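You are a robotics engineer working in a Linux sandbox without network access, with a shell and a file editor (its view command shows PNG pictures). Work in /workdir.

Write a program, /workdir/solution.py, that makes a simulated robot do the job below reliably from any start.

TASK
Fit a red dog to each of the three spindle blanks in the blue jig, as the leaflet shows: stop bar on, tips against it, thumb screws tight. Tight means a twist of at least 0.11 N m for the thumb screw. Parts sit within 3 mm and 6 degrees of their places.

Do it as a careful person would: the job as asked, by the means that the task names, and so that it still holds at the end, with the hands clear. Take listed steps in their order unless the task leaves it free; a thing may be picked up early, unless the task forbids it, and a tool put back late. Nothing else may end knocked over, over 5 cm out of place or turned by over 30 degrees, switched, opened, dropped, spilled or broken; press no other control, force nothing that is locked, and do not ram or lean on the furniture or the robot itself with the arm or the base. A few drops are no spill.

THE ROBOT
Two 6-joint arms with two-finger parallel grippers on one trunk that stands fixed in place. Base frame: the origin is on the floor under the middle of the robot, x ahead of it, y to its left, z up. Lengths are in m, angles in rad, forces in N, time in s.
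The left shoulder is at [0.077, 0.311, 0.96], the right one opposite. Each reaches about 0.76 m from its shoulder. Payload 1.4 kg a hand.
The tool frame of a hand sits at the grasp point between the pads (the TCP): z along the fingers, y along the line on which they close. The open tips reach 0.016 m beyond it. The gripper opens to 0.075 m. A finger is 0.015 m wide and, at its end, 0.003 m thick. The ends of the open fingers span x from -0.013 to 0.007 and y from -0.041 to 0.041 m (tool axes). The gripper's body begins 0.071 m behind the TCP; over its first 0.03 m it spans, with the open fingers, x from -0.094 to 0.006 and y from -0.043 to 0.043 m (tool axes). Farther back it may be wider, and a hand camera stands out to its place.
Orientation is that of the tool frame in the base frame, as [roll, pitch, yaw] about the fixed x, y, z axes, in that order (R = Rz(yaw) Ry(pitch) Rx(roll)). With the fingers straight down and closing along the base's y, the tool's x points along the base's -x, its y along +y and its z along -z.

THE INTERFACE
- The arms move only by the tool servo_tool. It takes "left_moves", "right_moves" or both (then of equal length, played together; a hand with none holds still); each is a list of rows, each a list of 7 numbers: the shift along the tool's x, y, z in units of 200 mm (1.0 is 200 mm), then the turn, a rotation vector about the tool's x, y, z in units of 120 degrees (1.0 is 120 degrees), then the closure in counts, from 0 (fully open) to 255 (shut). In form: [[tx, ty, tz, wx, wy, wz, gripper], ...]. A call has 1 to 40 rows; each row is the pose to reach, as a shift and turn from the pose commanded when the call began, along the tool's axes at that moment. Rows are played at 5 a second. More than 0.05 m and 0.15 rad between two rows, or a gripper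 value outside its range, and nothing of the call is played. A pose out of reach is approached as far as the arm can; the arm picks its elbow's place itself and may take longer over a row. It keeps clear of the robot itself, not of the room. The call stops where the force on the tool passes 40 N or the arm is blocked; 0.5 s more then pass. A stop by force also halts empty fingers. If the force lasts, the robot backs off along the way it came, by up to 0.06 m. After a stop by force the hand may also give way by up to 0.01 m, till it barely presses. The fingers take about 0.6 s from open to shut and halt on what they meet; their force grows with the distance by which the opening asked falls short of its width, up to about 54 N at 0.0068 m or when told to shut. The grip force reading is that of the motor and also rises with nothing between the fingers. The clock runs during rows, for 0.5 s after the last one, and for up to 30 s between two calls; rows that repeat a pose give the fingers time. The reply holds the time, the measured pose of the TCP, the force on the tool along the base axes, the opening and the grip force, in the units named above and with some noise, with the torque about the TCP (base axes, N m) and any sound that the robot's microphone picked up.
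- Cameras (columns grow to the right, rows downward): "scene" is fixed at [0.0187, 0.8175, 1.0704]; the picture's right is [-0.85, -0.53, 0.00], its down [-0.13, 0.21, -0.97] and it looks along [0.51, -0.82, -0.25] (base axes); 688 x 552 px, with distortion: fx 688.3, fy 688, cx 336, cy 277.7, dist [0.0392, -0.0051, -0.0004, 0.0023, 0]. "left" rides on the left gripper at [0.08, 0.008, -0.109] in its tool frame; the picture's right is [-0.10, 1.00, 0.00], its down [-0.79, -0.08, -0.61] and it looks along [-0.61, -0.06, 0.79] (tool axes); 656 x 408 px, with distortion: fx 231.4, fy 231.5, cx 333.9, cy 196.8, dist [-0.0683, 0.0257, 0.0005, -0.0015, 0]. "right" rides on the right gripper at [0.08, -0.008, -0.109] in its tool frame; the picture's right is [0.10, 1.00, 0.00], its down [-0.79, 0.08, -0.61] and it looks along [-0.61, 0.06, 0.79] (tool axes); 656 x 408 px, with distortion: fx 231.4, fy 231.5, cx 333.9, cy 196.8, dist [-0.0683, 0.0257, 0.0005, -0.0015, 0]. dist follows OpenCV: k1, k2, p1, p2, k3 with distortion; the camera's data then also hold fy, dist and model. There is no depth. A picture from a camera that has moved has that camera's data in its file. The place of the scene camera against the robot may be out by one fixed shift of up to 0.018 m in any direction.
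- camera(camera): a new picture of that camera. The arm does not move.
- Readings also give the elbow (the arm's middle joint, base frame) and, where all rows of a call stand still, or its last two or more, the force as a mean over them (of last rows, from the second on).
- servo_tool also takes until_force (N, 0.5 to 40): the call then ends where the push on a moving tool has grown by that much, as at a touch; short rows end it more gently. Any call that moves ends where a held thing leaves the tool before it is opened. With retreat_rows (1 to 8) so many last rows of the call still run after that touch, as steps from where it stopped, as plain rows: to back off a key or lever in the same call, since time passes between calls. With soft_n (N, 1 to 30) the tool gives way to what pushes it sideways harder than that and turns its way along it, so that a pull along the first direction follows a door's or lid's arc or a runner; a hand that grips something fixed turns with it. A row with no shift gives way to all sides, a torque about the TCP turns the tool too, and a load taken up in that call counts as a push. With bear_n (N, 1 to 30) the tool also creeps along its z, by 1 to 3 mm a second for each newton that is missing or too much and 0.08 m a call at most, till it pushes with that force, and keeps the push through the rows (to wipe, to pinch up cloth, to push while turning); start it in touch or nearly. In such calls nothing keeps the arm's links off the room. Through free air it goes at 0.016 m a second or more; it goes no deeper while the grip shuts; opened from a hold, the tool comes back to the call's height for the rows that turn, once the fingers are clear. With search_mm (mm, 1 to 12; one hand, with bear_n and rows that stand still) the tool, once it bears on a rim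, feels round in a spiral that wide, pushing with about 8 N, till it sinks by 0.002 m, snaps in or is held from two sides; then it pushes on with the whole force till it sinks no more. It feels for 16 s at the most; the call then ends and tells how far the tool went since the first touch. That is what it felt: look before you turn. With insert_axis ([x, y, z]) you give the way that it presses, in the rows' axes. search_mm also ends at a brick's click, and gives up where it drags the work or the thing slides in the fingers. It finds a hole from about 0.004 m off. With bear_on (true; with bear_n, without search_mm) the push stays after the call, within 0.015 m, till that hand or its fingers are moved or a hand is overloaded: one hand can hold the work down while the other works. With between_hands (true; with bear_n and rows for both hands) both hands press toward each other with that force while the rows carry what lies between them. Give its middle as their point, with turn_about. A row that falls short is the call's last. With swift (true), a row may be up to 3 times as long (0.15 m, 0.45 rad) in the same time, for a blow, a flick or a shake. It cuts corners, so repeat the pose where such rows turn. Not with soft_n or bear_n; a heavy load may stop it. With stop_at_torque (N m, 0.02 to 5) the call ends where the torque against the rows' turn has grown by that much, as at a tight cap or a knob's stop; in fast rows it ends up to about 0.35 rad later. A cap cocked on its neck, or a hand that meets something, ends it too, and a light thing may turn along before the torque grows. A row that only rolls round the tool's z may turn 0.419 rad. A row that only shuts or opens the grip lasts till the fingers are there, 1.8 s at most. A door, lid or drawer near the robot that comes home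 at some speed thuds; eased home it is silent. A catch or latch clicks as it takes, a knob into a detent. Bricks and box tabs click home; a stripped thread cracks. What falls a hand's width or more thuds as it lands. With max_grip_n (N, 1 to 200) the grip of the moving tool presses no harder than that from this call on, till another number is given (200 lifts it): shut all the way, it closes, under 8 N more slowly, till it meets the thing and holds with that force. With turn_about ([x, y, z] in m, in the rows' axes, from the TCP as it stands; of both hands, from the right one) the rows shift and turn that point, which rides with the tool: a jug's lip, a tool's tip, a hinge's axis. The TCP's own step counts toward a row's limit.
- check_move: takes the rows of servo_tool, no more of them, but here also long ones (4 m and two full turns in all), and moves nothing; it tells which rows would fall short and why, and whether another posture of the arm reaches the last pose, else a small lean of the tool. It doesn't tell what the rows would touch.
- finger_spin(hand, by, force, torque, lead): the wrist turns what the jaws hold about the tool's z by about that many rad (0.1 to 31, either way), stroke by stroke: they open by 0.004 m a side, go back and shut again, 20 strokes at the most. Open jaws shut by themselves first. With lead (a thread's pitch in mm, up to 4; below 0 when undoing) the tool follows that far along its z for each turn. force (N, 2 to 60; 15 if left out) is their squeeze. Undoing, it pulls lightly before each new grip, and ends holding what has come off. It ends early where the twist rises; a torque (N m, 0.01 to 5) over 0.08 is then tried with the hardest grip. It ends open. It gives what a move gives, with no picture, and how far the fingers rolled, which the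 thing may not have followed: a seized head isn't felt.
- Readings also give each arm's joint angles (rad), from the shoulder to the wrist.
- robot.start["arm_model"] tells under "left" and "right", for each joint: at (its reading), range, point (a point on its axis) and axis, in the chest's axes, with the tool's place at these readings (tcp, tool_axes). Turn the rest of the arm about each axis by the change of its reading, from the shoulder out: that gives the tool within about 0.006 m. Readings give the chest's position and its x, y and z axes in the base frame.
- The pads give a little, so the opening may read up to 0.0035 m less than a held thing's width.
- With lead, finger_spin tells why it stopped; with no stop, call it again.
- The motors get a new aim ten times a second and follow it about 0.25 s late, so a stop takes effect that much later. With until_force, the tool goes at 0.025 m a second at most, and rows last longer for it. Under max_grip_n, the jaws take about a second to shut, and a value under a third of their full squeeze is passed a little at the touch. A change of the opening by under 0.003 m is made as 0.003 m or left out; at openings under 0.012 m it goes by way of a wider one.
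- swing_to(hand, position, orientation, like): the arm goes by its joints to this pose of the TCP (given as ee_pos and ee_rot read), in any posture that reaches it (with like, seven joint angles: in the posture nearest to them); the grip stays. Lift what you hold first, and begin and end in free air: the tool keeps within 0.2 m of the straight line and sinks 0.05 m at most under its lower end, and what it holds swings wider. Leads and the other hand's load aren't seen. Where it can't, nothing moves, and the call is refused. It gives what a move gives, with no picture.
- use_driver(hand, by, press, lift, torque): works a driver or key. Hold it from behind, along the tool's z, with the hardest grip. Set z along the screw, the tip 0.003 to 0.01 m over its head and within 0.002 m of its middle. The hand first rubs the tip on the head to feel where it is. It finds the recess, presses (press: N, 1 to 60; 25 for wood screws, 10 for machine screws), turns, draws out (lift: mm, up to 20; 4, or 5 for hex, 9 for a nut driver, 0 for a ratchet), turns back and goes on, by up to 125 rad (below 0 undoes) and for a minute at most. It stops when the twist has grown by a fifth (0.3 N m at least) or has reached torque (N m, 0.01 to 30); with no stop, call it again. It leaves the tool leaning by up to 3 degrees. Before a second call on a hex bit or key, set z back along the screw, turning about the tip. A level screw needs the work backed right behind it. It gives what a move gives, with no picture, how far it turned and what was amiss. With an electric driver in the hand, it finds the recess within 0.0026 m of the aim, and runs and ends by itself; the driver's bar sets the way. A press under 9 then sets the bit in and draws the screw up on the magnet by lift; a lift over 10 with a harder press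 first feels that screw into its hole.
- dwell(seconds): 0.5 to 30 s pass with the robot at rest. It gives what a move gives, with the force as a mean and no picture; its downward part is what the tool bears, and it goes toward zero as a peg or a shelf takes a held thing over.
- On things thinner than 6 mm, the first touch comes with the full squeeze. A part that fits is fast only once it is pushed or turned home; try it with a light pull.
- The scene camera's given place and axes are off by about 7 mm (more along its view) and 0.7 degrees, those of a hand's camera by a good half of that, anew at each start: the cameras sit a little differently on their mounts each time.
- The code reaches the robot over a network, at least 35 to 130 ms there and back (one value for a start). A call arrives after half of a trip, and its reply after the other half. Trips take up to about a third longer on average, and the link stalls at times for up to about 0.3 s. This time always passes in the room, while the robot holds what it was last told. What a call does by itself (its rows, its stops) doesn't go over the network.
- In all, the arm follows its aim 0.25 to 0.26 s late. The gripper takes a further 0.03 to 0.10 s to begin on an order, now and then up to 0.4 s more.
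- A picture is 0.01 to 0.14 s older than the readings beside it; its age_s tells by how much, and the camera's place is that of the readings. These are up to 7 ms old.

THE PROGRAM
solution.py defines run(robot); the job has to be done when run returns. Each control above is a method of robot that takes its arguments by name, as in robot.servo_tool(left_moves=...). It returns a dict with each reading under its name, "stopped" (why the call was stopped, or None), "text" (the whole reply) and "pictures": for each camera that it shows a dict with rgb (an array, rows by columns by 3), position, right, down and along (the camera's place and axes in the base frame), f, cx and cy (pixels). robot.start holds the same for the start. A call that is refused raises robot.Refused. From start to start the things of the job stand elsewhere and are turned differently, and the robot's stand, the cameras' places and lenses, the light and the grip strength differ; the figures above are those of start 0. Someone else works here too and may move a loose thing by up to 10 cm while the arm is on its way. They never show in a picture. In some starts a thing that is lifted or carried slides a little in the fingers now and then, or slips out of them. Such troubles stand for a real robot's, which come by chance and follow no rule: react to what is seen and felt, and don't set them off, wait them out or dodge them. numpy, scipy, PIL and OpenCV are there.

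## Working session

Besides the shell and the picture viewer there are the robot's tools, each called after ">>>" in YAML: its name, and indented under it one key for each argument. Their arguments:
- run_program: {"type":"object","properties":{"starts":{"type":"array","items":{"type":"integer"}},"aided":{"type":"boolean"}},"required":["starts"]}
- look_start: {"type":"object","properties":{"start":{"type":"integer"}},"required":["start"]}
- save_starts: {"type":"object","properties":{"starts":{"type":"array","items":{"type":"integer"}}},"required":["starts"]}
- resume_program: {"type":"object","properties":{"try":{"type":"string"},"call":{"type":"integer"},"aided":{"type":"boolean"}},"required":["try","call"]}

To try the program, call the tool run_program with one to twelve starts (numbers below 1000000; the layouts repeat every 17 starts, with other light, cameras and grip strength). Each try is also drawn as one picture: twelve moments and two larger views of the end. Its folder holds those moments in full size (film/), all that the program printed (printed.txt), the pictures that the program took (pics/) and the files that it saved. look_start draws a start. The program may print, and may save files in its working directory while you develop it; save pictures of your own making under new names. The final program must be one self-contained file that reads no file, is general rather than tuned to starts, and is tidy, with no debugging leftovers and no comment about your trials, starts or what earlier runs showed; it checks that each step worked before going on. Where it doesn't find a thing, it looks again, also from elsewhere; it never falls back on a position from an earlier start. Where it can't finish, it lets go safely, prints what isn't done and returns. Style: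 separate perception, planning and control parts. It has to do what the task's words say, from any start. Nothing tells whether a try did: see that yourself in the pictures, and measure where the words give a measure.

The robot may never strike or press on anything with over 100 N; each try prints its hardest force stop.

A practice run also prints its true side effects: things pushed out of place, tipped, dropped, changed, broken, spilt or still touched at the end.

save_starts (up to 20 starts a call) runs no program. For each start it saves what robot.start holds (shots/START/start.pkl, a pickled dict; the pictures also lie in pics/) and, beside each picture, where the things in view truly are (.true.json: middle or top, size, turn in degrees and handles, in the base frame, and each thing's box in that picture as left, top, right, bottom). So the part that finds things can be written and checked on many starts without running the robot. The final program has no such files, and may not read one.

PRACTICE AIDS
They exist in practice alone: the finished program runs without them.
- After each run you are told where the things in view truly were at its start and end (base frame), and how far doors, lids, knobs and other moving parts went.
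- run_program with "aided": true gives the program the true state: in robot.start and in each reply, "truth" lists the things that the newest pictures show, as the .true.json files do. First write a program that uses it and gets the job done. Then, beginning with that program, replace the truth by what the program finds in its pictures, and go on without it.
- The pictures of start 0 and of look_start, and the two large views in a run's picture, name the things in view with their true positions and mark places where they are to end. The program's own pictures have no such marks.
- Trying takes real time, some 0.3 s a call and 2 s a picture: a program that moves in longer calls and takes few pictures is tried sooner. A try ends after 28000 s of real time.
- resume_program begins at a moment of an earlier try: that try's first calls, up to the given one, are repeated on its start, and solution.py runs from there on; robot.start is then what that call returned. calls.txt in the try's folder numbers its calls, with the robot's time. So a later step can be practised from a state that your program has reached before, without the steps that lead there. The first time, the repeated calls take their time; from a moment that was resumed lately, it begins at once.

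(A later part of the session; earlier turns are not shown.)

```bash
cd /workdir && ls -la . dev runs && wc -l dev/*.py && cat dev/kin.py dev/cam.py dev/load.py
```

```text
.:
total 36
drwxr-xr-x  7 agent agent 4096 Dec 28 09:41 .
drwxr-xr-x 22 root  root  4096 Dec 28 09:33 ..
drwxr-xr-x  3 agent agent 4096 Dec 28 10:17 dev
-rw-r--r--  1 agent agent  468 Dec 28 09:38 dump_truth.py
drwxr-xr-x  2 agent agent 4096 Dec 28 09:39 pics
drwxr-xr-x  8 agent agent 4096 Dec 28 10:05 runs
drwxr-xr-x 19 agent agent 4096 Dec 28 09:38 shots
-rw-r--r--  1 agent agent  987 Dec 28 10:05 solution.py
drwxr-xr-x  3 agent agent 4096 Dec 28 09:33 start0

dev:
total 71232
drwxr-xr-x 3 agent agent     4096 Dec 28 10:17 .
drwxr-xr-x 7 agent agent     4096 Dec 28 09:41 ..
drwxr-xr-x 2 agent agent     4096 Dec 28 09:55 __pycache__
-rw-r--r-- 1 agent agent 19283615 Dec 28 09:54 blankfit.pkl
-rw-r--r-- 1 agent agent     1076 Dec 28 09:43 cam.py
-rw-r--r-- 1 agent agent 27853833 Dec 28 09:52 dogfit.pkl
-rw-r--r-- 1 agent agent     2679 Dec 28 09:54 explore.py
-rw-r--r-- 1 agent agent      889 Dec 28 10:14 fingfit.pkl
-rw-r--r-- 1 agent agent     1277 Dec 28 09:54 fitblank.py
-rw-r--r-- 1 agent agent     1440 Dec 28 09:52 fitdog.py
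-rw-r--r-- 1 agent agent     2221 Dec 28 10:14 fitfing.py
-rw-r--r-- 1 agent agent     1018 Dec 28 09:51 fitjig.py
-rw-r--r-- 1 agent agent 25710676 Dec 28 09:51 jigfit.pkl
-rw-r--r-- 1 agent agent     1139 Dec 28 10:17 jigs.pkl
-rw-r--r-- 1 agent agent     1858 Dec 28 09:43 kin.py
-rw-r--r-- 1 agent agent     2042 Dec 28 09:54 kinerr.py
-rw-r--r-- 1 agent agent      239 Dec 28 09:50 load.py
-rw-r--r-- 1 agent agent     7615 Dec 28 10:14 models0.py
-rw-r--r-- 1 agent agent      579 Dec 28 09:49 mont.py
-rw-r--r-- 1 agent agent    10066 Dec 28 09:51 vis0.py
-rw-r--r-- 1 agent agent     1058 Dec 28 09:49 zoom.py

runs:
total 32
drwxr-xr-x 8 agent agent 4096 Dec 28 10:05 .
drwxr-xr-x 7 agent agent 4096 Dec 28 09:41 ..
drwxr-xr-x 3 agent agent 4096 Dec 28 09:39 002_start15
drwxr-xr-x 4 agent agent 4096 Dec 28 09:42 003_start0
drwxr-xr-x 4 agent agent 4096 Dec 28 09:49 004_start3
drwxr-xr-x 4 agent agent 4096 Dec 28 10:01 005_start12
drwxr-xr-x 4 agent agent 4096 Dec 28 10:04 006_start12
drwxr-xr-x 4 agent agent 4096 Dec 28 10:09 007_start12
   21 dev/cam.py
   50 dev/explore.py
   19 dev/fitblank.py
   21 dev/fitdog.py
   30 dev/fitfing.py
   14 dev/fitjig.py
   43 dev/kin.py
   32 dev/kinerr.py
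    6 dev/load.py
  110 dev/models0.py
   13 dev/mont.py
  160 dev/vis0.py
   20 dev/zoom.py
  539 total
import numpy as np
from scipy.spatial.transform import Rotation as Rot
R0=np.diag([-1.,1,-1])
def rx(a): c,s=np.cos(a),np.sin(a); return np.array([[1,0,0],[0,c,-s],[0,s,c]])
def ry(a): c,s=np.cos(a),np.sin(a); return np.array([[c,0,s],[0,1,0],[-s,0,c]])
def rz(a): c,s=np.cos(a),np.sin(a); return np.array([[c,-s,0],[s,c,0],[0,0,1]])
def pose(R,p):
    T=np.eye(4);T[:3,:3]=R;T[:3,3]=p;return T
LO=np.array([-2.58309,-1.53589,0.03491,-1.53589,0.03491,-2.05949]);HI=np.array([3.01942,2.05949,3.05433,1.53589,3.10669,2.05949])
L1=0.264;L2=np.hypot(0.245,0.06);BEND=np.arctan2(0.245,0.06)
def fk(side,q):
    s=1 if side=='left' else -1
    A=rz(-s*q[0]); p=np.array([0.06,0.3*s,0.96])+A@[0.02,0,0]
    A=A@ry(q[1]); p=p+A@[0,0,L1]
    A=A@ry(q[2]-np.pi/2); p=p+A@[0.245,0,0.06]
    A=A@ry(q[3]-np.pi/2); p=p+A@[0,0,-0.074]
    A=A@rx(s*(q[4]-np.pi/2))@rz(s*q[5]); p=p+A@[-0.044,0,-0.1663]
    return pose(A@R0,p)
def ik(side,T):
    s=1 if side=='left' else -1
    A=T[:3,:3]@R0
    W=T[:3,3]-A@[-0.044,0,-0.1663]-[0.06,0.3*s,0.96]
    az=np.arctan2(W[1],W[0])
    B=rz(-az)@A
    a=np.arcsin(np.clip(-B[1,2],-1,1)); phi=np.arctan2(B[0,2],B[2,2]); b=np.arctan2(B[1,0],B[1,1])
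    r=np.hypot(W[0],W[1])-0.02+0.074*np.sin(phi); z=W[2]+0.074*np.cos(phi)
    d=np.hypot(r,z)
    c=(d*d-L1*L1-L2*L2)/(2*L1*L2)
    if abs(c)>1: return None
    e=np.arccos(c)
    q1=np.arctan2(r,z)-np.arctan2(L2*np.sin(e),L1+L2*np.cos(e))
    q2=e-BEND+np.pi/2
    q3=phi-q1-(q2-np.pi/2)+np.pi/2
    return np.array([-s*az,q1,q2,q3,s*a+np.pi/2,s*b])
def margin(side,T):
    q=ik(side,T)
    if q is None: return -1
    lo=LO.copy(); lo[2]=np.pi/2-BEND
    return min((q-lo).min(),(HI-q).min())
def read_pose(r,side):
    return pose(Rot.from_euler('xyz',r[side+'_ee_rot']).as_matrix(),r[side+'_ee_pos'])
def read_q(r,side):
    return np.delete(np.array(r[side+'_joint angles']),2)
import numpy as np, cv2
class Cam:
    def __init__(s,p):
        s.rgb=p['rgb']; s.K=np.array([[p['f'],0,p['cx']],[0,p.get('fy',p['f']),p['cy']],[0,0,1.]]); s.D=np.array(p['dist'],float)
        R=np.array([p['right'],p['down'],p['along']],float).T
        U,_,V=np.linalg.svd(R); s.T=np.eye(4); s.T[:3,:3]=U@V; s.T[:3,3]=p['position']
    def pix(s,Pc):
        Pc=np.asarray(Pc,float)
        x=Pc[...,0]/Pc[...,2]; y=Pc[...,1]/Pc[...,2]; r2=x*x+y*y; k1,k2,p1,p2,k3=s.D
        g=1+r2*(k1+r2*(k2+r2*k3))
        return np.stack([s.K[0,0]*(x*g+2*p1*x*y+p2*(r2+2*x*x))+s.K[0,2], s.K[1,1]*(y*g+p1*(r2+2*y*y)+2*p2*x*y)+s.K[1,2]],-1)
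    def proj(s,P,T=None):
        T=s.T if T is None else T
        return s.pix((np.asarray(P,float)-T[:3,3])@T[:3,:3])
    def rays(s,uv):
        n=cv2.undistortPointsIter(np.asarray(uv,float).reshape(-1,1,2),s.K,s.D,None,None,(3,30,1e-9)).reshape(-1,2)
        return np.c_[n,np.ones(len(n))]
    def onz(s,uv,z,T=None):
        T=s.T if T is None else T
        d=s.rays(uv)@T[:3,:3].T
        return T[:3,3]+d*((z-T[2,3])/d[:,2])[:,None]
import json, numpy as np, pickle, glob, os
from PIL import Image
from cam import Cam
def loadpic(f):
    p=json.load(open(f[:-4]+'.json')); p['rgb']=np.asarray(Image.open(f).convert('RGB')); return p
def loadcam(f): return Cam(loadpic(f))
```

```bash
cd /workdir && cat dev/vis0.py
```

```text
"""dev: parametric shapes + edge measurement + bundle adjustment"""
import numpy as np, cv2
from scipy.spatial import ConvexHull, cKDTree
from scipy.spatial.transform import Rotation as Rot
from kin import pose, rx, ry, rz
inv=np.linalg.inv
def unit(v): v=np.asarray(v,float); return v/np.linalg.norm(v,axis=-1,keepdims=True)
def across(a):
    u=unit(np.cross(a,np.eye(3)[np.argmin(np.abs(a))])); return u,np.cross(a,u)
class Shape:
    def __init__(s,step=2.0,counts=None,solids=True):
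        s.step=step; s.P=[];s.D=[];s.r=[];s.id=[];s.solids=[];s.counts=[];s.given=counts;s.want=solids
    def n(s,length,least=1):
        n=s.given[len(s.counts)] if s.given else max(least,int(round(length/s.step))); s.counts.append(n); return n
    def add(s,P,D,r=0.):
        s.id.append(np.full(len(P),len(s.P))); s.P.append(P); s.D.append(np.broadcast_to(D,P.shape)); s.r.append(np.broadcast_to(r,len(P)))
    def line(s,a,b,r=0.,r1=None):
        a,b=np.array(a,float),np.array(b,float); n=s.n(np.linalg.norm(b-a)); t=(np.arange(n)+.5)/n
        s.add(a+t[:,None]*(b-a),unit(b-a),r if r1 is None else r+(r1-r)*t)
    def loop(s,pts,closed=True):
        for i in range(len(pts)-(not closed)): s.line(pts[i],pts[(i+1)%len(pts)])
    def ring(s,c,axis,r,a0=0,a1=2*np.pi,basis=None):
        u,v=basis or across(unit(axis)); n=s.n((a1-a0)*r,8); t=a0+(np.arange(n)[:,None]+.5)*(a1-a0)/n
        s.add(np.array(c)+r*(np.cos(t)*u+np.sin(t)*v),-np.sin(t)*u+np.cos(t)*v)
    def solid(s,pts):
        if s.want: s.solids.append(np.unique(ConvexHull(np.array(pts,float)).equations.round(6),axis=0)*[1,1,1,.001])
    def prism(s,pts,off,foot=True,solid=True):
        a=np.array(pts,float); b=a+off
        if foot: s.loop(a)
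        s.loop(b)
        for p,q in zip(a,b): s.line(p,q)
        if solid: s.solid(np.r_[a,b])
    def box(s,x,y,z,foot=True,solid=True):
        s.prism([(x[0],y[0],z[0]),(x[1],y[0],z[0]),(x[1],y[1],z[0]),(x[0],y[1],z[0])],[0,0,z[1]-z[0]],foot,solid)
    def rod(s,a,b,r,ends=(1,1),sides=True):
        a,b=np.array(a,float),np.array(b,float); ax=unit(b-a)
        if sides: s.line(a,b,r); s.line(a,b,-r)
        for e,c in zip(ends,(a,b)):
            if e: s.ring(c,ax,r)
        u,v=across(ax); t=np.arange(16)[:,None]*np.pi/8; o=r*(np.cos(t)*u+np.sin(t)*v); s.solid(np.r_[a+o,b+o])
    def done(s):
        s.P=np.concatenate(s.P)/1000; s.D=np.concatenate(s.D); s.r=np.concatenate(s.r)/1000; s.id=np.concatenate(s.id); return s
def points(sh,eye,k=slice(None)):
    P,D,r=sh.P[k],sh.D[k],sh.r[k]
    v=eye-P; v=v-D*(v*D).sum(1,keepdims=True); d=np.linalg.norm(v,axis=1,keepdims=True)+1e-9; v=v/d
    q=np.clip(np.abs(r)[:,None]/d,0,1)
    return P+r[:,None]*np.sqrt(1-q*q)*np.cross(D,v)+np.abs(r)[:,None]*q*v
def hidden(solids,eye,P,grow=-0.00012):
    out=np.zeros(len(P),bool); d=P-eye
    for E in solids:
        num=-(E[:,:3]@eye+E[:,3]-grow); den=d@E[:,:3].T
        with np.errstate(divide='ignore',invalid='ignore'): t=num/den
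        t0=np.where(den<0,t,0).max(1); t1=np.where(den>0,t,1).min(1)
        out|=(np.maximum(t0,0)<np.minimum(t1,1))
    return out
def app(T,P): return P@T[:3,:3].T+T[:3,3]
def visible(cam,scene,mask=None,clear=2.5):
    """scene: list of (shape, T_cam_obj). returns per object idx, uv, normal"""
    out=[]; H,W=cam.rgb.shape[:2]
    for sh,T in scene:
        eye=inv(T)[:3,3]; Pc=app(T,points(sh,eye)); k=np.nonzero((Pc[:,2]>0.02)&(np.hypot(Pc[:,0],Pc[:,1])<2*Pc[:,2]))[0]
        uv=cam.pix(Pc[k]); ok=(uv[:,0]>2)&(uv[:,1]>2)&(uv[:,0]<W-3)&(uv[:,1]<H-3); k,uv=k[ok],uv[ok]
        if mask is not None: ok=~mask[uv[:,1].round().astype(int),uv[:,0].round().astype(int)]; k,uv=k[ok],uv[ok]
        for s2,T2 in scene:
            I=inv(T2); ok=~hidden(s2.solids,I[:3,3],app(I,Pc[k])); k,uv=k[ok],uv[ok]
        t=cam.pix(Pc[k]+1e-4*sh.D[k]@T[:3,:3].T)-uv; t=t/(np.linalg.norm(t,axis=1,keepdims=True)+1e-12)
        out.append([k,uv,np.c_[-t[:,1],t[:,0]]])
    if clear:
        U=np.concatenate([o[1] for o in out]); N=np.concatenate([o[2] for o in out]); ID=np.concatenate([sc[0].id[o[0]]+1000*i for i,(o,sc) in enumerate(zip(out,scene))])
        bad=np.zeros(len(U),bool)
        if len(U):
            pr=cKDTree(U).query_pairs(clear+2,output_type='ndarray'); pr=np.r_[pr,pr[:,::-1]]; a,b=pr.T; d=U[b]-U[a]; dn=np.abs((d*N[a]).sum(1)); dt=np.abs(d[:,0]*N[a,1]-d[:,1]*N[a,0])
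            bad[a[(ID[a]!=ID[b])&(dn<clear)&(dn>0.3)&(dt<2)&(np.abs((N[a]*N[b]).sum(1))>0.8)]]=True
        i=0
        for o in out:
            ok=~bad[i:i+len(o[0])]; i+=len(ok); o[:]=[x[ok] for x in o]
    return out
def measure(img,uv,n,R,floor=2.0):
    """offset along n of the best edge, and its weight"""
    if not len(uv): return np.zeros(0),np.zeros(0)
    s=np.arange(-R-1.5,R+1.51,.5); t=np.c_[n[:,1],-n[:,0]]; prof=0
    for k in(-1,0,1):
        Q=((uv+k*t)[:,None]+s[None,:,None]*n[:,None]).astype(np.float32)
        prof=prof+cv2.remap(img,Q[...,0],Q[...,1],cv2.INTER_CUBIC,borderMode=cv2.BORDER_REPLICATE)/3
    g=np.linalg.norm(prof[:,3:]-prof[:,:-3],axis=2)/1.5; s=(s[3:]+s[:-3])/2
    a,b,c=g[:,:-2],g[:,1:-1],g[:,2:]; pk=(b>=a)&(b>c)&(b>floor)
    off=s[1:-1]+.25*(a-c)/np.minimum(a-2*b+c,-1e-6)
    sc=np.where(pk,b/(b+12)*np.exp(-.5*(s[1:-1]/(0.8*R))**2),0); j=sc.argmax(1); i=np.arange(len(uv))
    return np.where(sc[i,j]>0,off[i,j],0),np.where(sc[i,j]>0,b[i,j]**2/(b[i,j]**2+64),0)
def nudge(T,x,c=None):
    c=T[:3,3] if c is None else c; R=Rot.from_rotvec(x[:3]).as_matrix()
    return pose(R@T[:3,:3],R@(T[:3,3]-c)+c+x[3:])
def fit(cam,scene,mask=None,Rs=(8,6,4,3,2,2),img=None):
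    """rigid fit of the whole scene; returns scene, quality"""
    img=cam.rgb.astype(np.float32) if img is None else img
    for R in Rs:
        V=visible(cam,scene,mask,clear=2.5 if R<4 else 0)
        Pc=np.concatenate([app(T,points(sh,inv(T)[:3,3],v[0])) for (sh,T),v in zip(scene,V)]); uv=np.concatenate([v[1] for v in V]); n=np.concatenate([v[2] for v in V])
        if len(uv)<12: return scene,0,0
        e,w=measure(img,uv,n,R); c=Pc.mean(0)
        G=np.stack([((cam.pix(Pc+1e-5*a)-uv)*n).sum(1)/1e-5 for a in np.eye(3)],1); Jm=np.c_[np.cross(Pc-c,G),G]
        x=np.zeros(6)
        for sg in(R,R/2,R/4,R/6,R/6):
            ww=w/(1+((e-Jm@x)/sg)**2)**2; x=np.linalg.solve((Jm.T*ww)@Jm+np.diag([300.]*3+[1e4]*3),(Jm.T*ww)@e)
        scene=[(sh,nudge(T,x,c)) for sh,T in scene]
    r=e-Jm@x
    return scene,float(np.mean((np.abs(r)<.7)&(w>.1))),len(r)
def grip_mask(side):
    m=np.zeros((408,656),np.uint8)
    p=np.array([(272,158),(284,185),(286,285),(322,262),(390,262),(378,150),(395,148),(490,235),(512,272),(470,340),(430,408),(225,408),(155,275),(225,195)])
    if side=='right': p=np.c_[668-p[:,0],p[:,1]]
    cv2.fillPoly(m,[p],1); return cv2.dilate(m,np.ones((9,9)))>0
def draw(cam,scene,mask=None,box=None,k=3,gamma=.8):
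    from PIL import Image, ImageDraw
    box=box or (0,0,cam.rgb.shape[1],cam.rgb.shape[0])
    im=Image.fromarray((255*(cam.rgb/255.)**gamma).astype('uint8')).crop(box); im=im.resize((im.width*k,im.height*k),Image.BICUBIC); d=ImageDraw.Draw(im)
    for v in visible(cam,scene,mask,clear=0):
        for u in (v[1]-box[:2]+.5)*k-.5: d.ellipse([u[0]-.8,u[1]-.8,u[0]+.8,u[1]+.8],fill=(255,0,255))
    return im
def bundle(build,par,free,views,iters=6,Rs=None,prior=None,verbose=True):
    """build(par,counts,solids)->list of (shape,T_world_obj); views: list of [cam,T_cam_world,mask]"""
    for it in range(iters):
        R=(Rs or [4,3,2,2,2,2,2,2,2,2])[it]
        base=build(par,None,True); cnt=[b[0].counts for b in base]
        alt=[build({**par,k:par[k]+.02},cnt,False) for k in free]
        rows=[]
        for cam,T,mask in views:
            scene=[(sh,T@M) for sh,M in base]; V=visible(cam,scene,mask)
            get=lambda B: np.concatenate([app(T@M,points(sh,inv(T@M)[:3,3],v[0])) for (sh,M),v in zip(B,V)])
            Pc=get(base); uv=np.concatenate([v[1] for v in V]); n=np.concatenate([v[2] for v in V])
            e,w=measure(cam.rgb.astype(np.float32),uv,n,R); c=Pc.mean(0)
            G=np.stack([((cam.pix(Pc+1e-5*a)-uv)*n).sum(1)/1e-5 for a in np.eye(3)],1); Jm=np.c_[np.cross(Pc-c,G),G]
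            Jp=np.stack([((get(B)-Pc)*G).sum(1)/.02 for B in alt],1)
            rows.append((e,w,Jm,Jp,c))
        xp=np.zeros(len(free)); xs=[np.zeros(6) for _ in rows]
        for sg in(R/2,R/3,R/4,R/5,R/5):
            A=np.eye(len(free))*.5; b=np.zeros(len(free)); keep=[]
            for (e,w,Jm,Jp,c),x in zip(rows,xs):
                ww=w/(1+((e-Jm@x-Jp@xp)/sg)**2)**2; Hi=inv((Jm.T*ww)@Jm+np.diag([300.]*3+[1e4]*3)); C=(Jm.T*ww)@Jp; g=(Jm.T*ww)@e
                A+=(Jp.T*ww)@Jp-C.T@Hi@C; b+=(Jp.T*ww)@e-C.T@Hi@g; keep.append((Hi,C,g))
            xp=np.linalg.solve(A,b); xs=[Hi@(g-C@xp) for Hi,C,g in keep]
        par={**par,**{k:par[k]+float(d) for k,d in zip(free,xp)}}
        q=[]
        for v,x,(e,w,Jm,Jp,c) in zip(views,xs,rows):
            v[1]=nudge(v[1],x,c); r=e-Jm@x-Jp@xp; q.append(np.mean((abs(r)<.5)&(w>.1)))
    if verbose:
        sd=.3*np.sqrt(np.diag(inv(A))); print(' '.join('%s=%.2f(%.2f)'%(k,par[k],s) for k,s in zip(free,sd))); print('inl',np.round(q,2))
    return par
def search(cam,scene,mask,span=24,step=3):
    """image-shift search (camera rotation)"""
    V=visible(cam,scene,mask,clear=0); uv=np.concatenate([v[1] for v in V]); n=np.concatenate([v[2] for v in V])
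    if len(uv)<30: return []
    im=cv2.GaussianBlur(cam.rgb.astype(np.float32),(0,0),1.5); gx=cv2.Sobel(im,-1,1,0)/8; gy=cv2.Sobel(im,-1,0,1)/8; H,W=im.shape[:2]; out=[]
    Pc=np.concatenate([app(T,points(sh,inv(T)[:3,3],v[0])) for (sh,T),v in zip(scene,V)])[::3]; n=n[::3]
    for a in np.arange(-span,span+1,step):
      for b in np.arange(-span,span+1,step):
        for c in(-8,0,8):
            R=Rot.from_rotvec(np.array([a,b,c])/231).as_matrix(); u=cam.pix(Pc@R.T).round().astype(int); x=u[:,0].clip(0,W-1); y=u[:,1].clip(0,H-1)
            g=np.linalg.norm(gx[y,x]*n[:,:1]+gy[y,x]*n[:,1:],axis=1); out.append((np.mean(g/(g+5)),R))
    out.sort(key=lambda o:-o[0]); return [[(sh,pose(R,np.zeros(3))@T) for sh,T in scene] for _,R in out[:6]]
```

```bash
cd /workdir && cat dev/models0.py dev/explore.py
```

```text
from vis0 import *
from types import SimpleNamespace as NS
JIG=dict(sp=50,zb=12,zs=44.7,zp=41.7,zpin=68.2,ypin=23.8,xpin=25,hl=68,hl2=68,yp0=16.6,yp1=30.6,ys0=-9.8,ys1=9.8,y10=-21.9,y11=-27.3,y20=-78.4,y21=-83.9,hp=65,zv=56,bx=86,by0=46.1,by1=-117.5,bo=7.9,sx=2.8,sy=5.2,vw=6,vd=5,rpin=3.8,rtop=2.6,ch=2,rb=4,zbolt=1)
def jig(par,counts=None,solids=True):
    p=NS(**par); s=Shape(2.5,counts,solids)
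    s.box((-p.bx,p.bx),(p.by1,p.by0),(0,p.zb),foot=False)
    s.box((-p.hl,p.hl),(p.ys0,p.ys1),(p.zb,p.zs),foot=False); s.box((-p.hl2,p.hl2),(p.yp0,p.yp1),(p.zb,p.zp),foot=False)
    for x in(-p.sp,0,p.sp): s.loop([(x-p.sx,-p.sy,p.zs),(x+p.sx,-p.sy,p.zs),(x+p.sx,p.sy,p.zs),(x-p.sx,p.sy,p.zs)])
    for x in(-p.xpin,p.xpin):
        s.rod((x,p.ypin,p.zp),(x,p.ypin,p.zpin-p.ch),p.rpin,(0,1)); s.ring((x,p.ypin,p.zpin),(0,0,1),p.rtop)
    for y0,y1 in((p.y10,p.y11),(p.y20,p.y21)):
        top=[(-p.hp,p.zv)]
        for x in(-p.sp,0,p.sp): top+=[(x-p.vw,p.zv),(x,p.zv-p.vd),(x+p.vw,p.zv)]
        top+=[(p.hp,p.zv)]
        s.prism([(x,y0,z) for x,z in [(-p.hp,p.zb)]+top+[(p.hp,p.zb)]],[0,y1-y0,0],solid=False)
        for i in range(0,12,3):
            part=top[max(i-1,0):i+3]; s.solid([(x,y,z) for y in(y0,y1) for x,z in part+[(part[0][0],0),(part[-1][0],0)]])
        s.solid([(x,y,z) for y in(y0,y1) for x in(-p.hp,p.hp) for z in(0,p.zv-p.vd)])
    for x in(-p.bx+p.bo,p.bx-p.bo):
        for y in(p.by0-p.bo,p.by1+p.bo): s.ring((x,y,p.zb+p.zbolt),(0,0,1),p.rb)
    return s.done()
JIG=dict(sp=56,zb=14.2,zs=50.06,zp=46.96,zpin=75.9,ypin=26.6,xpin=28,hl=76,hl2=76,yp0=18.4,yp1=34.2,ys0=-11.2,ys1=11.3,y10=-24.2,y11=-30.6,y20=-87.3,y21=-93.6,hp=72.3,zv=63,bx=96,by0=52,by1=-129.5,bo=9.4,sx=3.37,sy=6.37,vw=7,vd=7.2,rpin=4.05,rtop=2.5,ch=1.7,rb=4.5,zbolt=2.4)
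DB=dict(dbx=100,dby=105,dbz=10,drx=90,dry=13,drz=46,srx=90,sry0=-83,sry1=-57,srz=32,shx=60,shy=-70,shr=3)
def dogboard(par,counts=None,solids=True):
    p=NS(**par); s=Shape(3,counts,solids)
    s.box((-p.dbx,p.dbx),(-p.dby,p.dby),(0,p.dbz),foot=False)
    s.box((-p.drx,p.drx),(-p.dry,p.dry),(p.dbz,p.drz),foot=False)
    s.box((-p.srx,p.srx),(p.sry0,p.sry1),(p.dbz,p.srz),foot=False)
    for x in(-p.shx,0,p.shx): s.ring((x,p.shy,p.srz),(0,0,1),p.shr)
    return s.done()
DOG=dict(gt=6,gr=12.5,gb=4.6,gw=6.5,gh=16,gs=2.5,gtw=3,gtt=6,gl=45)
def dog(par,counts=None,solids=True):
    p=NS(**par); s=Shape(1,counts,solids); Y,Z=np.eye(3)[1:]
    a=np.arccos(p.gw/p.gr); b=np.arccos(p.gtw/p.gr); zt=p.gr*np.sin(a); zl=-p.gr*np.sin(b)
    for x in(-p.gt,p.gt):
        s.ring((x,0,0),None,p.gr,-b,a,(Y,Z)); s.ring((x,0,0),None,p.gr,np.pi-a,np.pi+b,(Y,Z)); s.ring((x,0,0),(1,0,0),p.gb)
        for y in(-1,1): s.line((x,y*p.gw,zt),(x,y*p.gw,p.gh)); s.line((x,y*p.gtw,zl),(x,y*p.gtw,-p.gl))
    s.rod((-p.gt,0,0),(p.gt,0,0),p.gr,(0,0))
    sq=[(-1,-1),(1,-1),(1,1),(-1,1)]
    s.loop([(x*p.gt,y*p.gw,p.gh) for x,y in sq]); s.ring((0,0,p.gh),Z,p.gs); s.loop([(x*p.gt,y*p.gtw,-p.gl) for x,y in sq])
    s.solid([(x*p.gt,y*p.gw,z) for x,y in sq for z in(0,p.gh)]); s.solid([(x*p.gt,y*p.gtw,z) for x,y in sq for z in(0,-p.gl)])
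    return s.done()
BAR=dict(aw=8,al=70,ah=11,ay=28,ar=4.4)
def bar(par,counts=None,solids=True):
    p=NS(**par); s=Shape(2,counts,solids); s.box((-p.aw,p.aw),(-p.al,p.al),(-p.ah,p.ah))
    for y in(-p.ay,p.ay):
        for z in(-p.ah,p.ah): s.ring((0,y,z),(0,0,1),p.ar)
    return s.done()
SCREW=dict(hr=11,hh=12,cr=5.5,cz=15.5,tr=2.5,tl=35)
def screw(par,counts=None,solids=True):
    p=NS(**par); s=Shape(1,counts,solids)
    s.rod((0,0,0),(0,0,-p.hh),p.hr); s.rod((0,0,-p.hh),(0,0,-p.cz),p.cr,(0,1)); s.rod((0,0,-p.cz),(0,0,-p.tl),p.tr,(0,1))
    return s.done()
BLANK=dict(kr=4,kR=6,kl=140,kc=118)
def blank(par,counts=None,solids=True):
    p=NS(**par); s=Shape(1.5,counts,solids)
    s.rod((0,0,0),(0,0,p.kc),p.kr,(1,0)); s.rod((0,0,p.kc),(0,0,p.kl),p.kR)
    return s.done()
BB=dict(bbx=100,bby=105,bbz=10,r0=-50,r1=-42,r2=42,r3=50,rl=63,rz=31,rv=6)
def blankboard(par,counts=None,solids=True):
    p=NS(**par); s=Shape(3,counts,solids)
    s.box((-p.bbx,p.bbx),(-p.bby,p.bby),(0,p.bbz),foot=False)
    for x in((p.r0,p.r1),(p.r2,p.r3)):
        for y in((-p.rl,-50-p.rv),(-50+p.rv,-p.rv),(p.rv,50-p.rv),(50+p.rv,p.rl)):
            s.loop([(x[0],y[0],p.rz),(x[1],y[0],p.rz),(x[1],y[1],p.rz),(x[0],y[1],p.rz)]); s.solid([(a,b,c) for a in x for b in y for c in(0,p.rz)])
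        s.box(x,(-p.rl,p.rl),(p.rz-7,p.bbz),foot=False,solid=False); s.solid([(a,b,c) for a in x for b in(-p.rl,p.rl) for c in(0,p.rz-7)])
    return s.done()
def place(par,pre):
    g=lambda k:par.get(pre+k,0.)
    return pose(rz(np.radians(g('yaw')))@ry(np.radians(g('pitch')))@rx(np.radians(g('roll'))),np.array([g('x'),g('y'),g('z')])/1000)
JIG=dict(sp=55,zb=11.6,zs=47,zp=44,zpin=72.5,ypin=26,xpin=27.5,hl=74.9,hl2=74.9,yp0=18.1,yp1=33.7,ys0=-11.05,ys1=11.05,y10=-23.85,y11=-30.1,y20=-85.9,y21=-92.15,hp=71.1,zv=59.7,bx=94.4,by0=51.3,by1=-127.5,bo=9.25,sx=3.33,sy=6.28,vw=6.94,vd=7.1,rpin=4,rtop=2.5,ch=1.6,rb=4.36,zbolt=2.4)
DB=dict(dbx=100,dby=105,dbz=10,drx=85,dry=14,drz=46,srx=85,sry0=-84,sry1=-56,srz=32,shx=60,shy=-70,shr=3.4)
DOG=dict(gt=5.9,gr=12.1,gb=4.3,gw=7.05,gh=16.4,gs=2.8,gtw=3,gtt=6,gl=45)
BAR=dict(aw=8,al=70,ah=11,ay=27.5,ar=4.27)
BB=dict(bbx=100,bby=105,bbz=10,r0=-54,r1=-46,r2=26,r3=34,rl=65,rz=31,rv=6.4)
SCREW=dict(hr=10.9,hh=11,cr=5.2,cz=15.4,tr=2.5,tl=34.6)
BLANK=dict(kr=4,kR=5.8,kl=140,kc=115)
ZT=[15,5,-10,-25,-40,-50,-58,-66]; ZB=[15,5,-5,-15,-25,-35,-45,-52]
FING=dict(xf=6.8,xf1=6.8,ztip=16,zbase=-68,yin=0,**{'t%d'%i:v for i,v in enumerate([3,4,7.5,12,16,19,20,20])},**{'b%d'%i:v for i,v in enumerate([-5,-12,-19,-27,-35,-45,-57,-68])})
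def fingers(par,gap,counts=None,solids=True):
    p=NS(**par); s=Shape(1.2,counts,solids); xf=lambda z:p.xf+(p.xf1-p.xf)*(16-z)/84
    for sg in(-1,1):
        y=lambda t:sg*(gap/2+p.yin+t)
        s.loop([(xf(z),y(par['t%d'%i]),z) for i,z in enumerate(ZT)],False)
        s.loop([(par['b%d'%i],y(0),z) for i,z in enumerate(ZB)],False)
        s.line((xf(15),y(0),15),(xf(-66),y(0),-66))
        s.line((xf(16),y(.4),p.ztip),(xf(16),y(p.t0-.4),p.ztip))
        s.line((xf(16)-1,y(0),p.ztip),(p.b0+1,y(0),p.ztip))
        s.line((p.xf1,y(1),p.zbase),(p.xf1,y(19),p.zbase))
        s.solid([(x,y(t),z) for z in(15,-66) for x,t in((xf(z),0),(-4,0),(xf(z),2.5))])
    s.solid([(x,yy,z) for x in(-94,3) for yy in(-45,45) for z in(-69,-100)])
    return s.done()
def mount(side):
    sg=1 if side=='left' else -1
    R=np.array([[-0.0977*sg,-0.7878,-0.6082],[0.9952,-0.0774*sg,-0.0595*sg],[0,-0.611,0.7916]]); U,_,V=np.linalg.svd(R)
    return pose(U@V,[0.08,0.008*sg,-0.1095])
ZT=[14.5,4,-8,-30,-54,-66]; ZB=[14,4,-8,-22,-36,-48]
FING=dict(xf=6.8,xf1=6.8,ztip=16,zbase=-67,yin=0.3,ysl=3,ysl2=3,**{'t%d'%i:v for i,v in enumerate([3,4.5,6.5,14,22.5,22])},**{'b%d'%i:v for i,v in enumerate([-6,-13,-21,-30,-42,-57])})
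def fingers(par,gap,counts=None,solids=True):
    p=NS(**par); s=Shape(1.2,counts,solids); xf=lambda z:p.xf+(p.xf1-p.xf)*(16-z)/84
    for sg in(-1,1):
        y=lambda t:sg*(gap/2+t)
        s.loop([(xf(z),y(par['t%d'%i]),z) for i,z in enumerate(ZT)],False)
        s.loop([(par['b%d'%i],y(p.yin+p.ysl2*(16-z)/82),z) for i,z in enumerate(ZB)],False)
        s.line((xf(0),y(p.yin+p.ysl*16/82),0),(xf(-60),y(p.yin+p.ysl*76/82),-60))
        s.line((xf(16),y(.7),p.ztip),(xf(16),y(p.t0-.4),p.ztip))
        s.line((xf(16)-1,y(p.yin),p.ztip),(p.b0+1,y(p.yin),p.ztip))
        s.solid([(x,y(t),z) for z,o in((15,.5),(-66,4)) for x,t in((xf(z)-.5,o),(-4,o),(xf(z)-.5,o+2))])
    s.solid([(x,yy,z) for x in(-94,6) for yy in(-60,60) for z in(-65,-100)])
    return s.done()
import os, pickle, time, sys
import numpy as np
from kin import *
LOG=[]
def call(robot,name,**kw):
    r=getattr(robot,name)(**kw)
    LOG.append((name,kw,r))
    return r
def save(): pickle.dump(LOG,open('log.pkl','wb'))
def swing(robot,side,T):
    return call(robot,'swing_to',hand=side,position=T[:3,3].tolist(),orientation=Rot.from_matrix(T[:3,:3]).as_euler('xyz').tolist())
BODY=np.array([[x,y,z] for x in(-0.013,0.007) for y in(-.041,.041) for z in (0.016,)]+[[x,y,z] for x in(-0.094,0.006) for y in(-.06,.06) for z in (-0.06,-0.1)]+[[0.1,0,-0.1],[-0.13,0,-0.2]])
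def views(side,target,n,rng,dist=(0.14,0.24),zmin=0.85,xmax=0.68,up=(5,25),tiltmax=60):
    out=[]
    for i in range(20000):
        yaw=rng.uniform(-np.pi,np.pi); tilt=np.radians(rng.uniform(0,tiltmax)); az=rng.uniform(-np.pi,np.pi)
        R=rz(az)@ry(tilt)@rz(-az)@rz(yaw)@R0
        a=np.radians(37.6-rng.uniform(*up)); d=R@np.array([-np.sin(a),rng.uniform(-.3,.3),np.cos(a)]); d/=np.linalg.norm(d)
        cam=np.array(target)-d*rng.uniform(*dist)
        T=pose(R,cam-R@[0.08,0,-0.109])
        B=BODY@R.T+T[:3,3]
        if margin(side,T)>0.15 and B[:,2].min()>zmin and B[:,0].max()<xmax and -d[2]>0.5: out.append((T,d))
        if len(out)>300: break
    ch=[out[0]]
    while len(ch)<n:
        ch.append(max(out,key=lambda o:min(np.linalg.norm(o[1]-c[1])+0.15*np.linalg.norm(o[0][:3,:3]-c[0][:3,:3]) for c in ch)))
    Ts=[c[0] for c in ch]; seq=[Ts.pop(0)]
    while Ts:
        i=int(np.argmin([np.abs(ik(side,t)-ik(side,seq[-1])).max() for t in Ts])); seq.append(Ts.pop(i))
    return seq
def tour(robot,side,seq):
    for T in seq:
        try: r=swing(robot,side,T)
        except robot.Refused as e: print('refused',e); continue
        r=call(robot,'dwell',seconds=0.8)
        M=read_pose(r,side)
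        print(side,(1000*(M[:3,3]-T[:3,3])).round(1),np.degrees(Rot.from_matrix(M[:3,:3]@T[:3,:3].T).as_rotvec()).round(1),r[side+'_force'],r['stopped'])
        call(robot,'camera',camera=side)
inv=np.linalg.inv
class Arm:
    def __init__(s,robot,side): s.robot=robot; s.side=side; s.cmd=read_pose(robot.start,side); s.grip=0; s.r=robot.start
    def swing(s,T): s.r=swing(s.robot,s.side,T); s.cmd=T; return s.r
    def rows(s,Ts,grip=None,**kw):
        if grip is not None: s.grip=grip
        rows=[]
        for T in Ts:
            D=inv(s.cmd)@T; rows.append([*(D[:3,3]/0.2),*(Rot.from_matrix(D[:3,:3]).as_rotvec()/np.radians(120)),s.grip])
        s.r=call(s.robot,'servo_tool',**{s.side+'_moves':[[float(x) for x in r] for r in rows]},**kw); s.cmd=Ts[-1]; return s.r
    def q(s): return ik(s.side,read_pose(s.r,s.side))
    def pic(s): return call(s.robot,'camera',camera=s.side)
```

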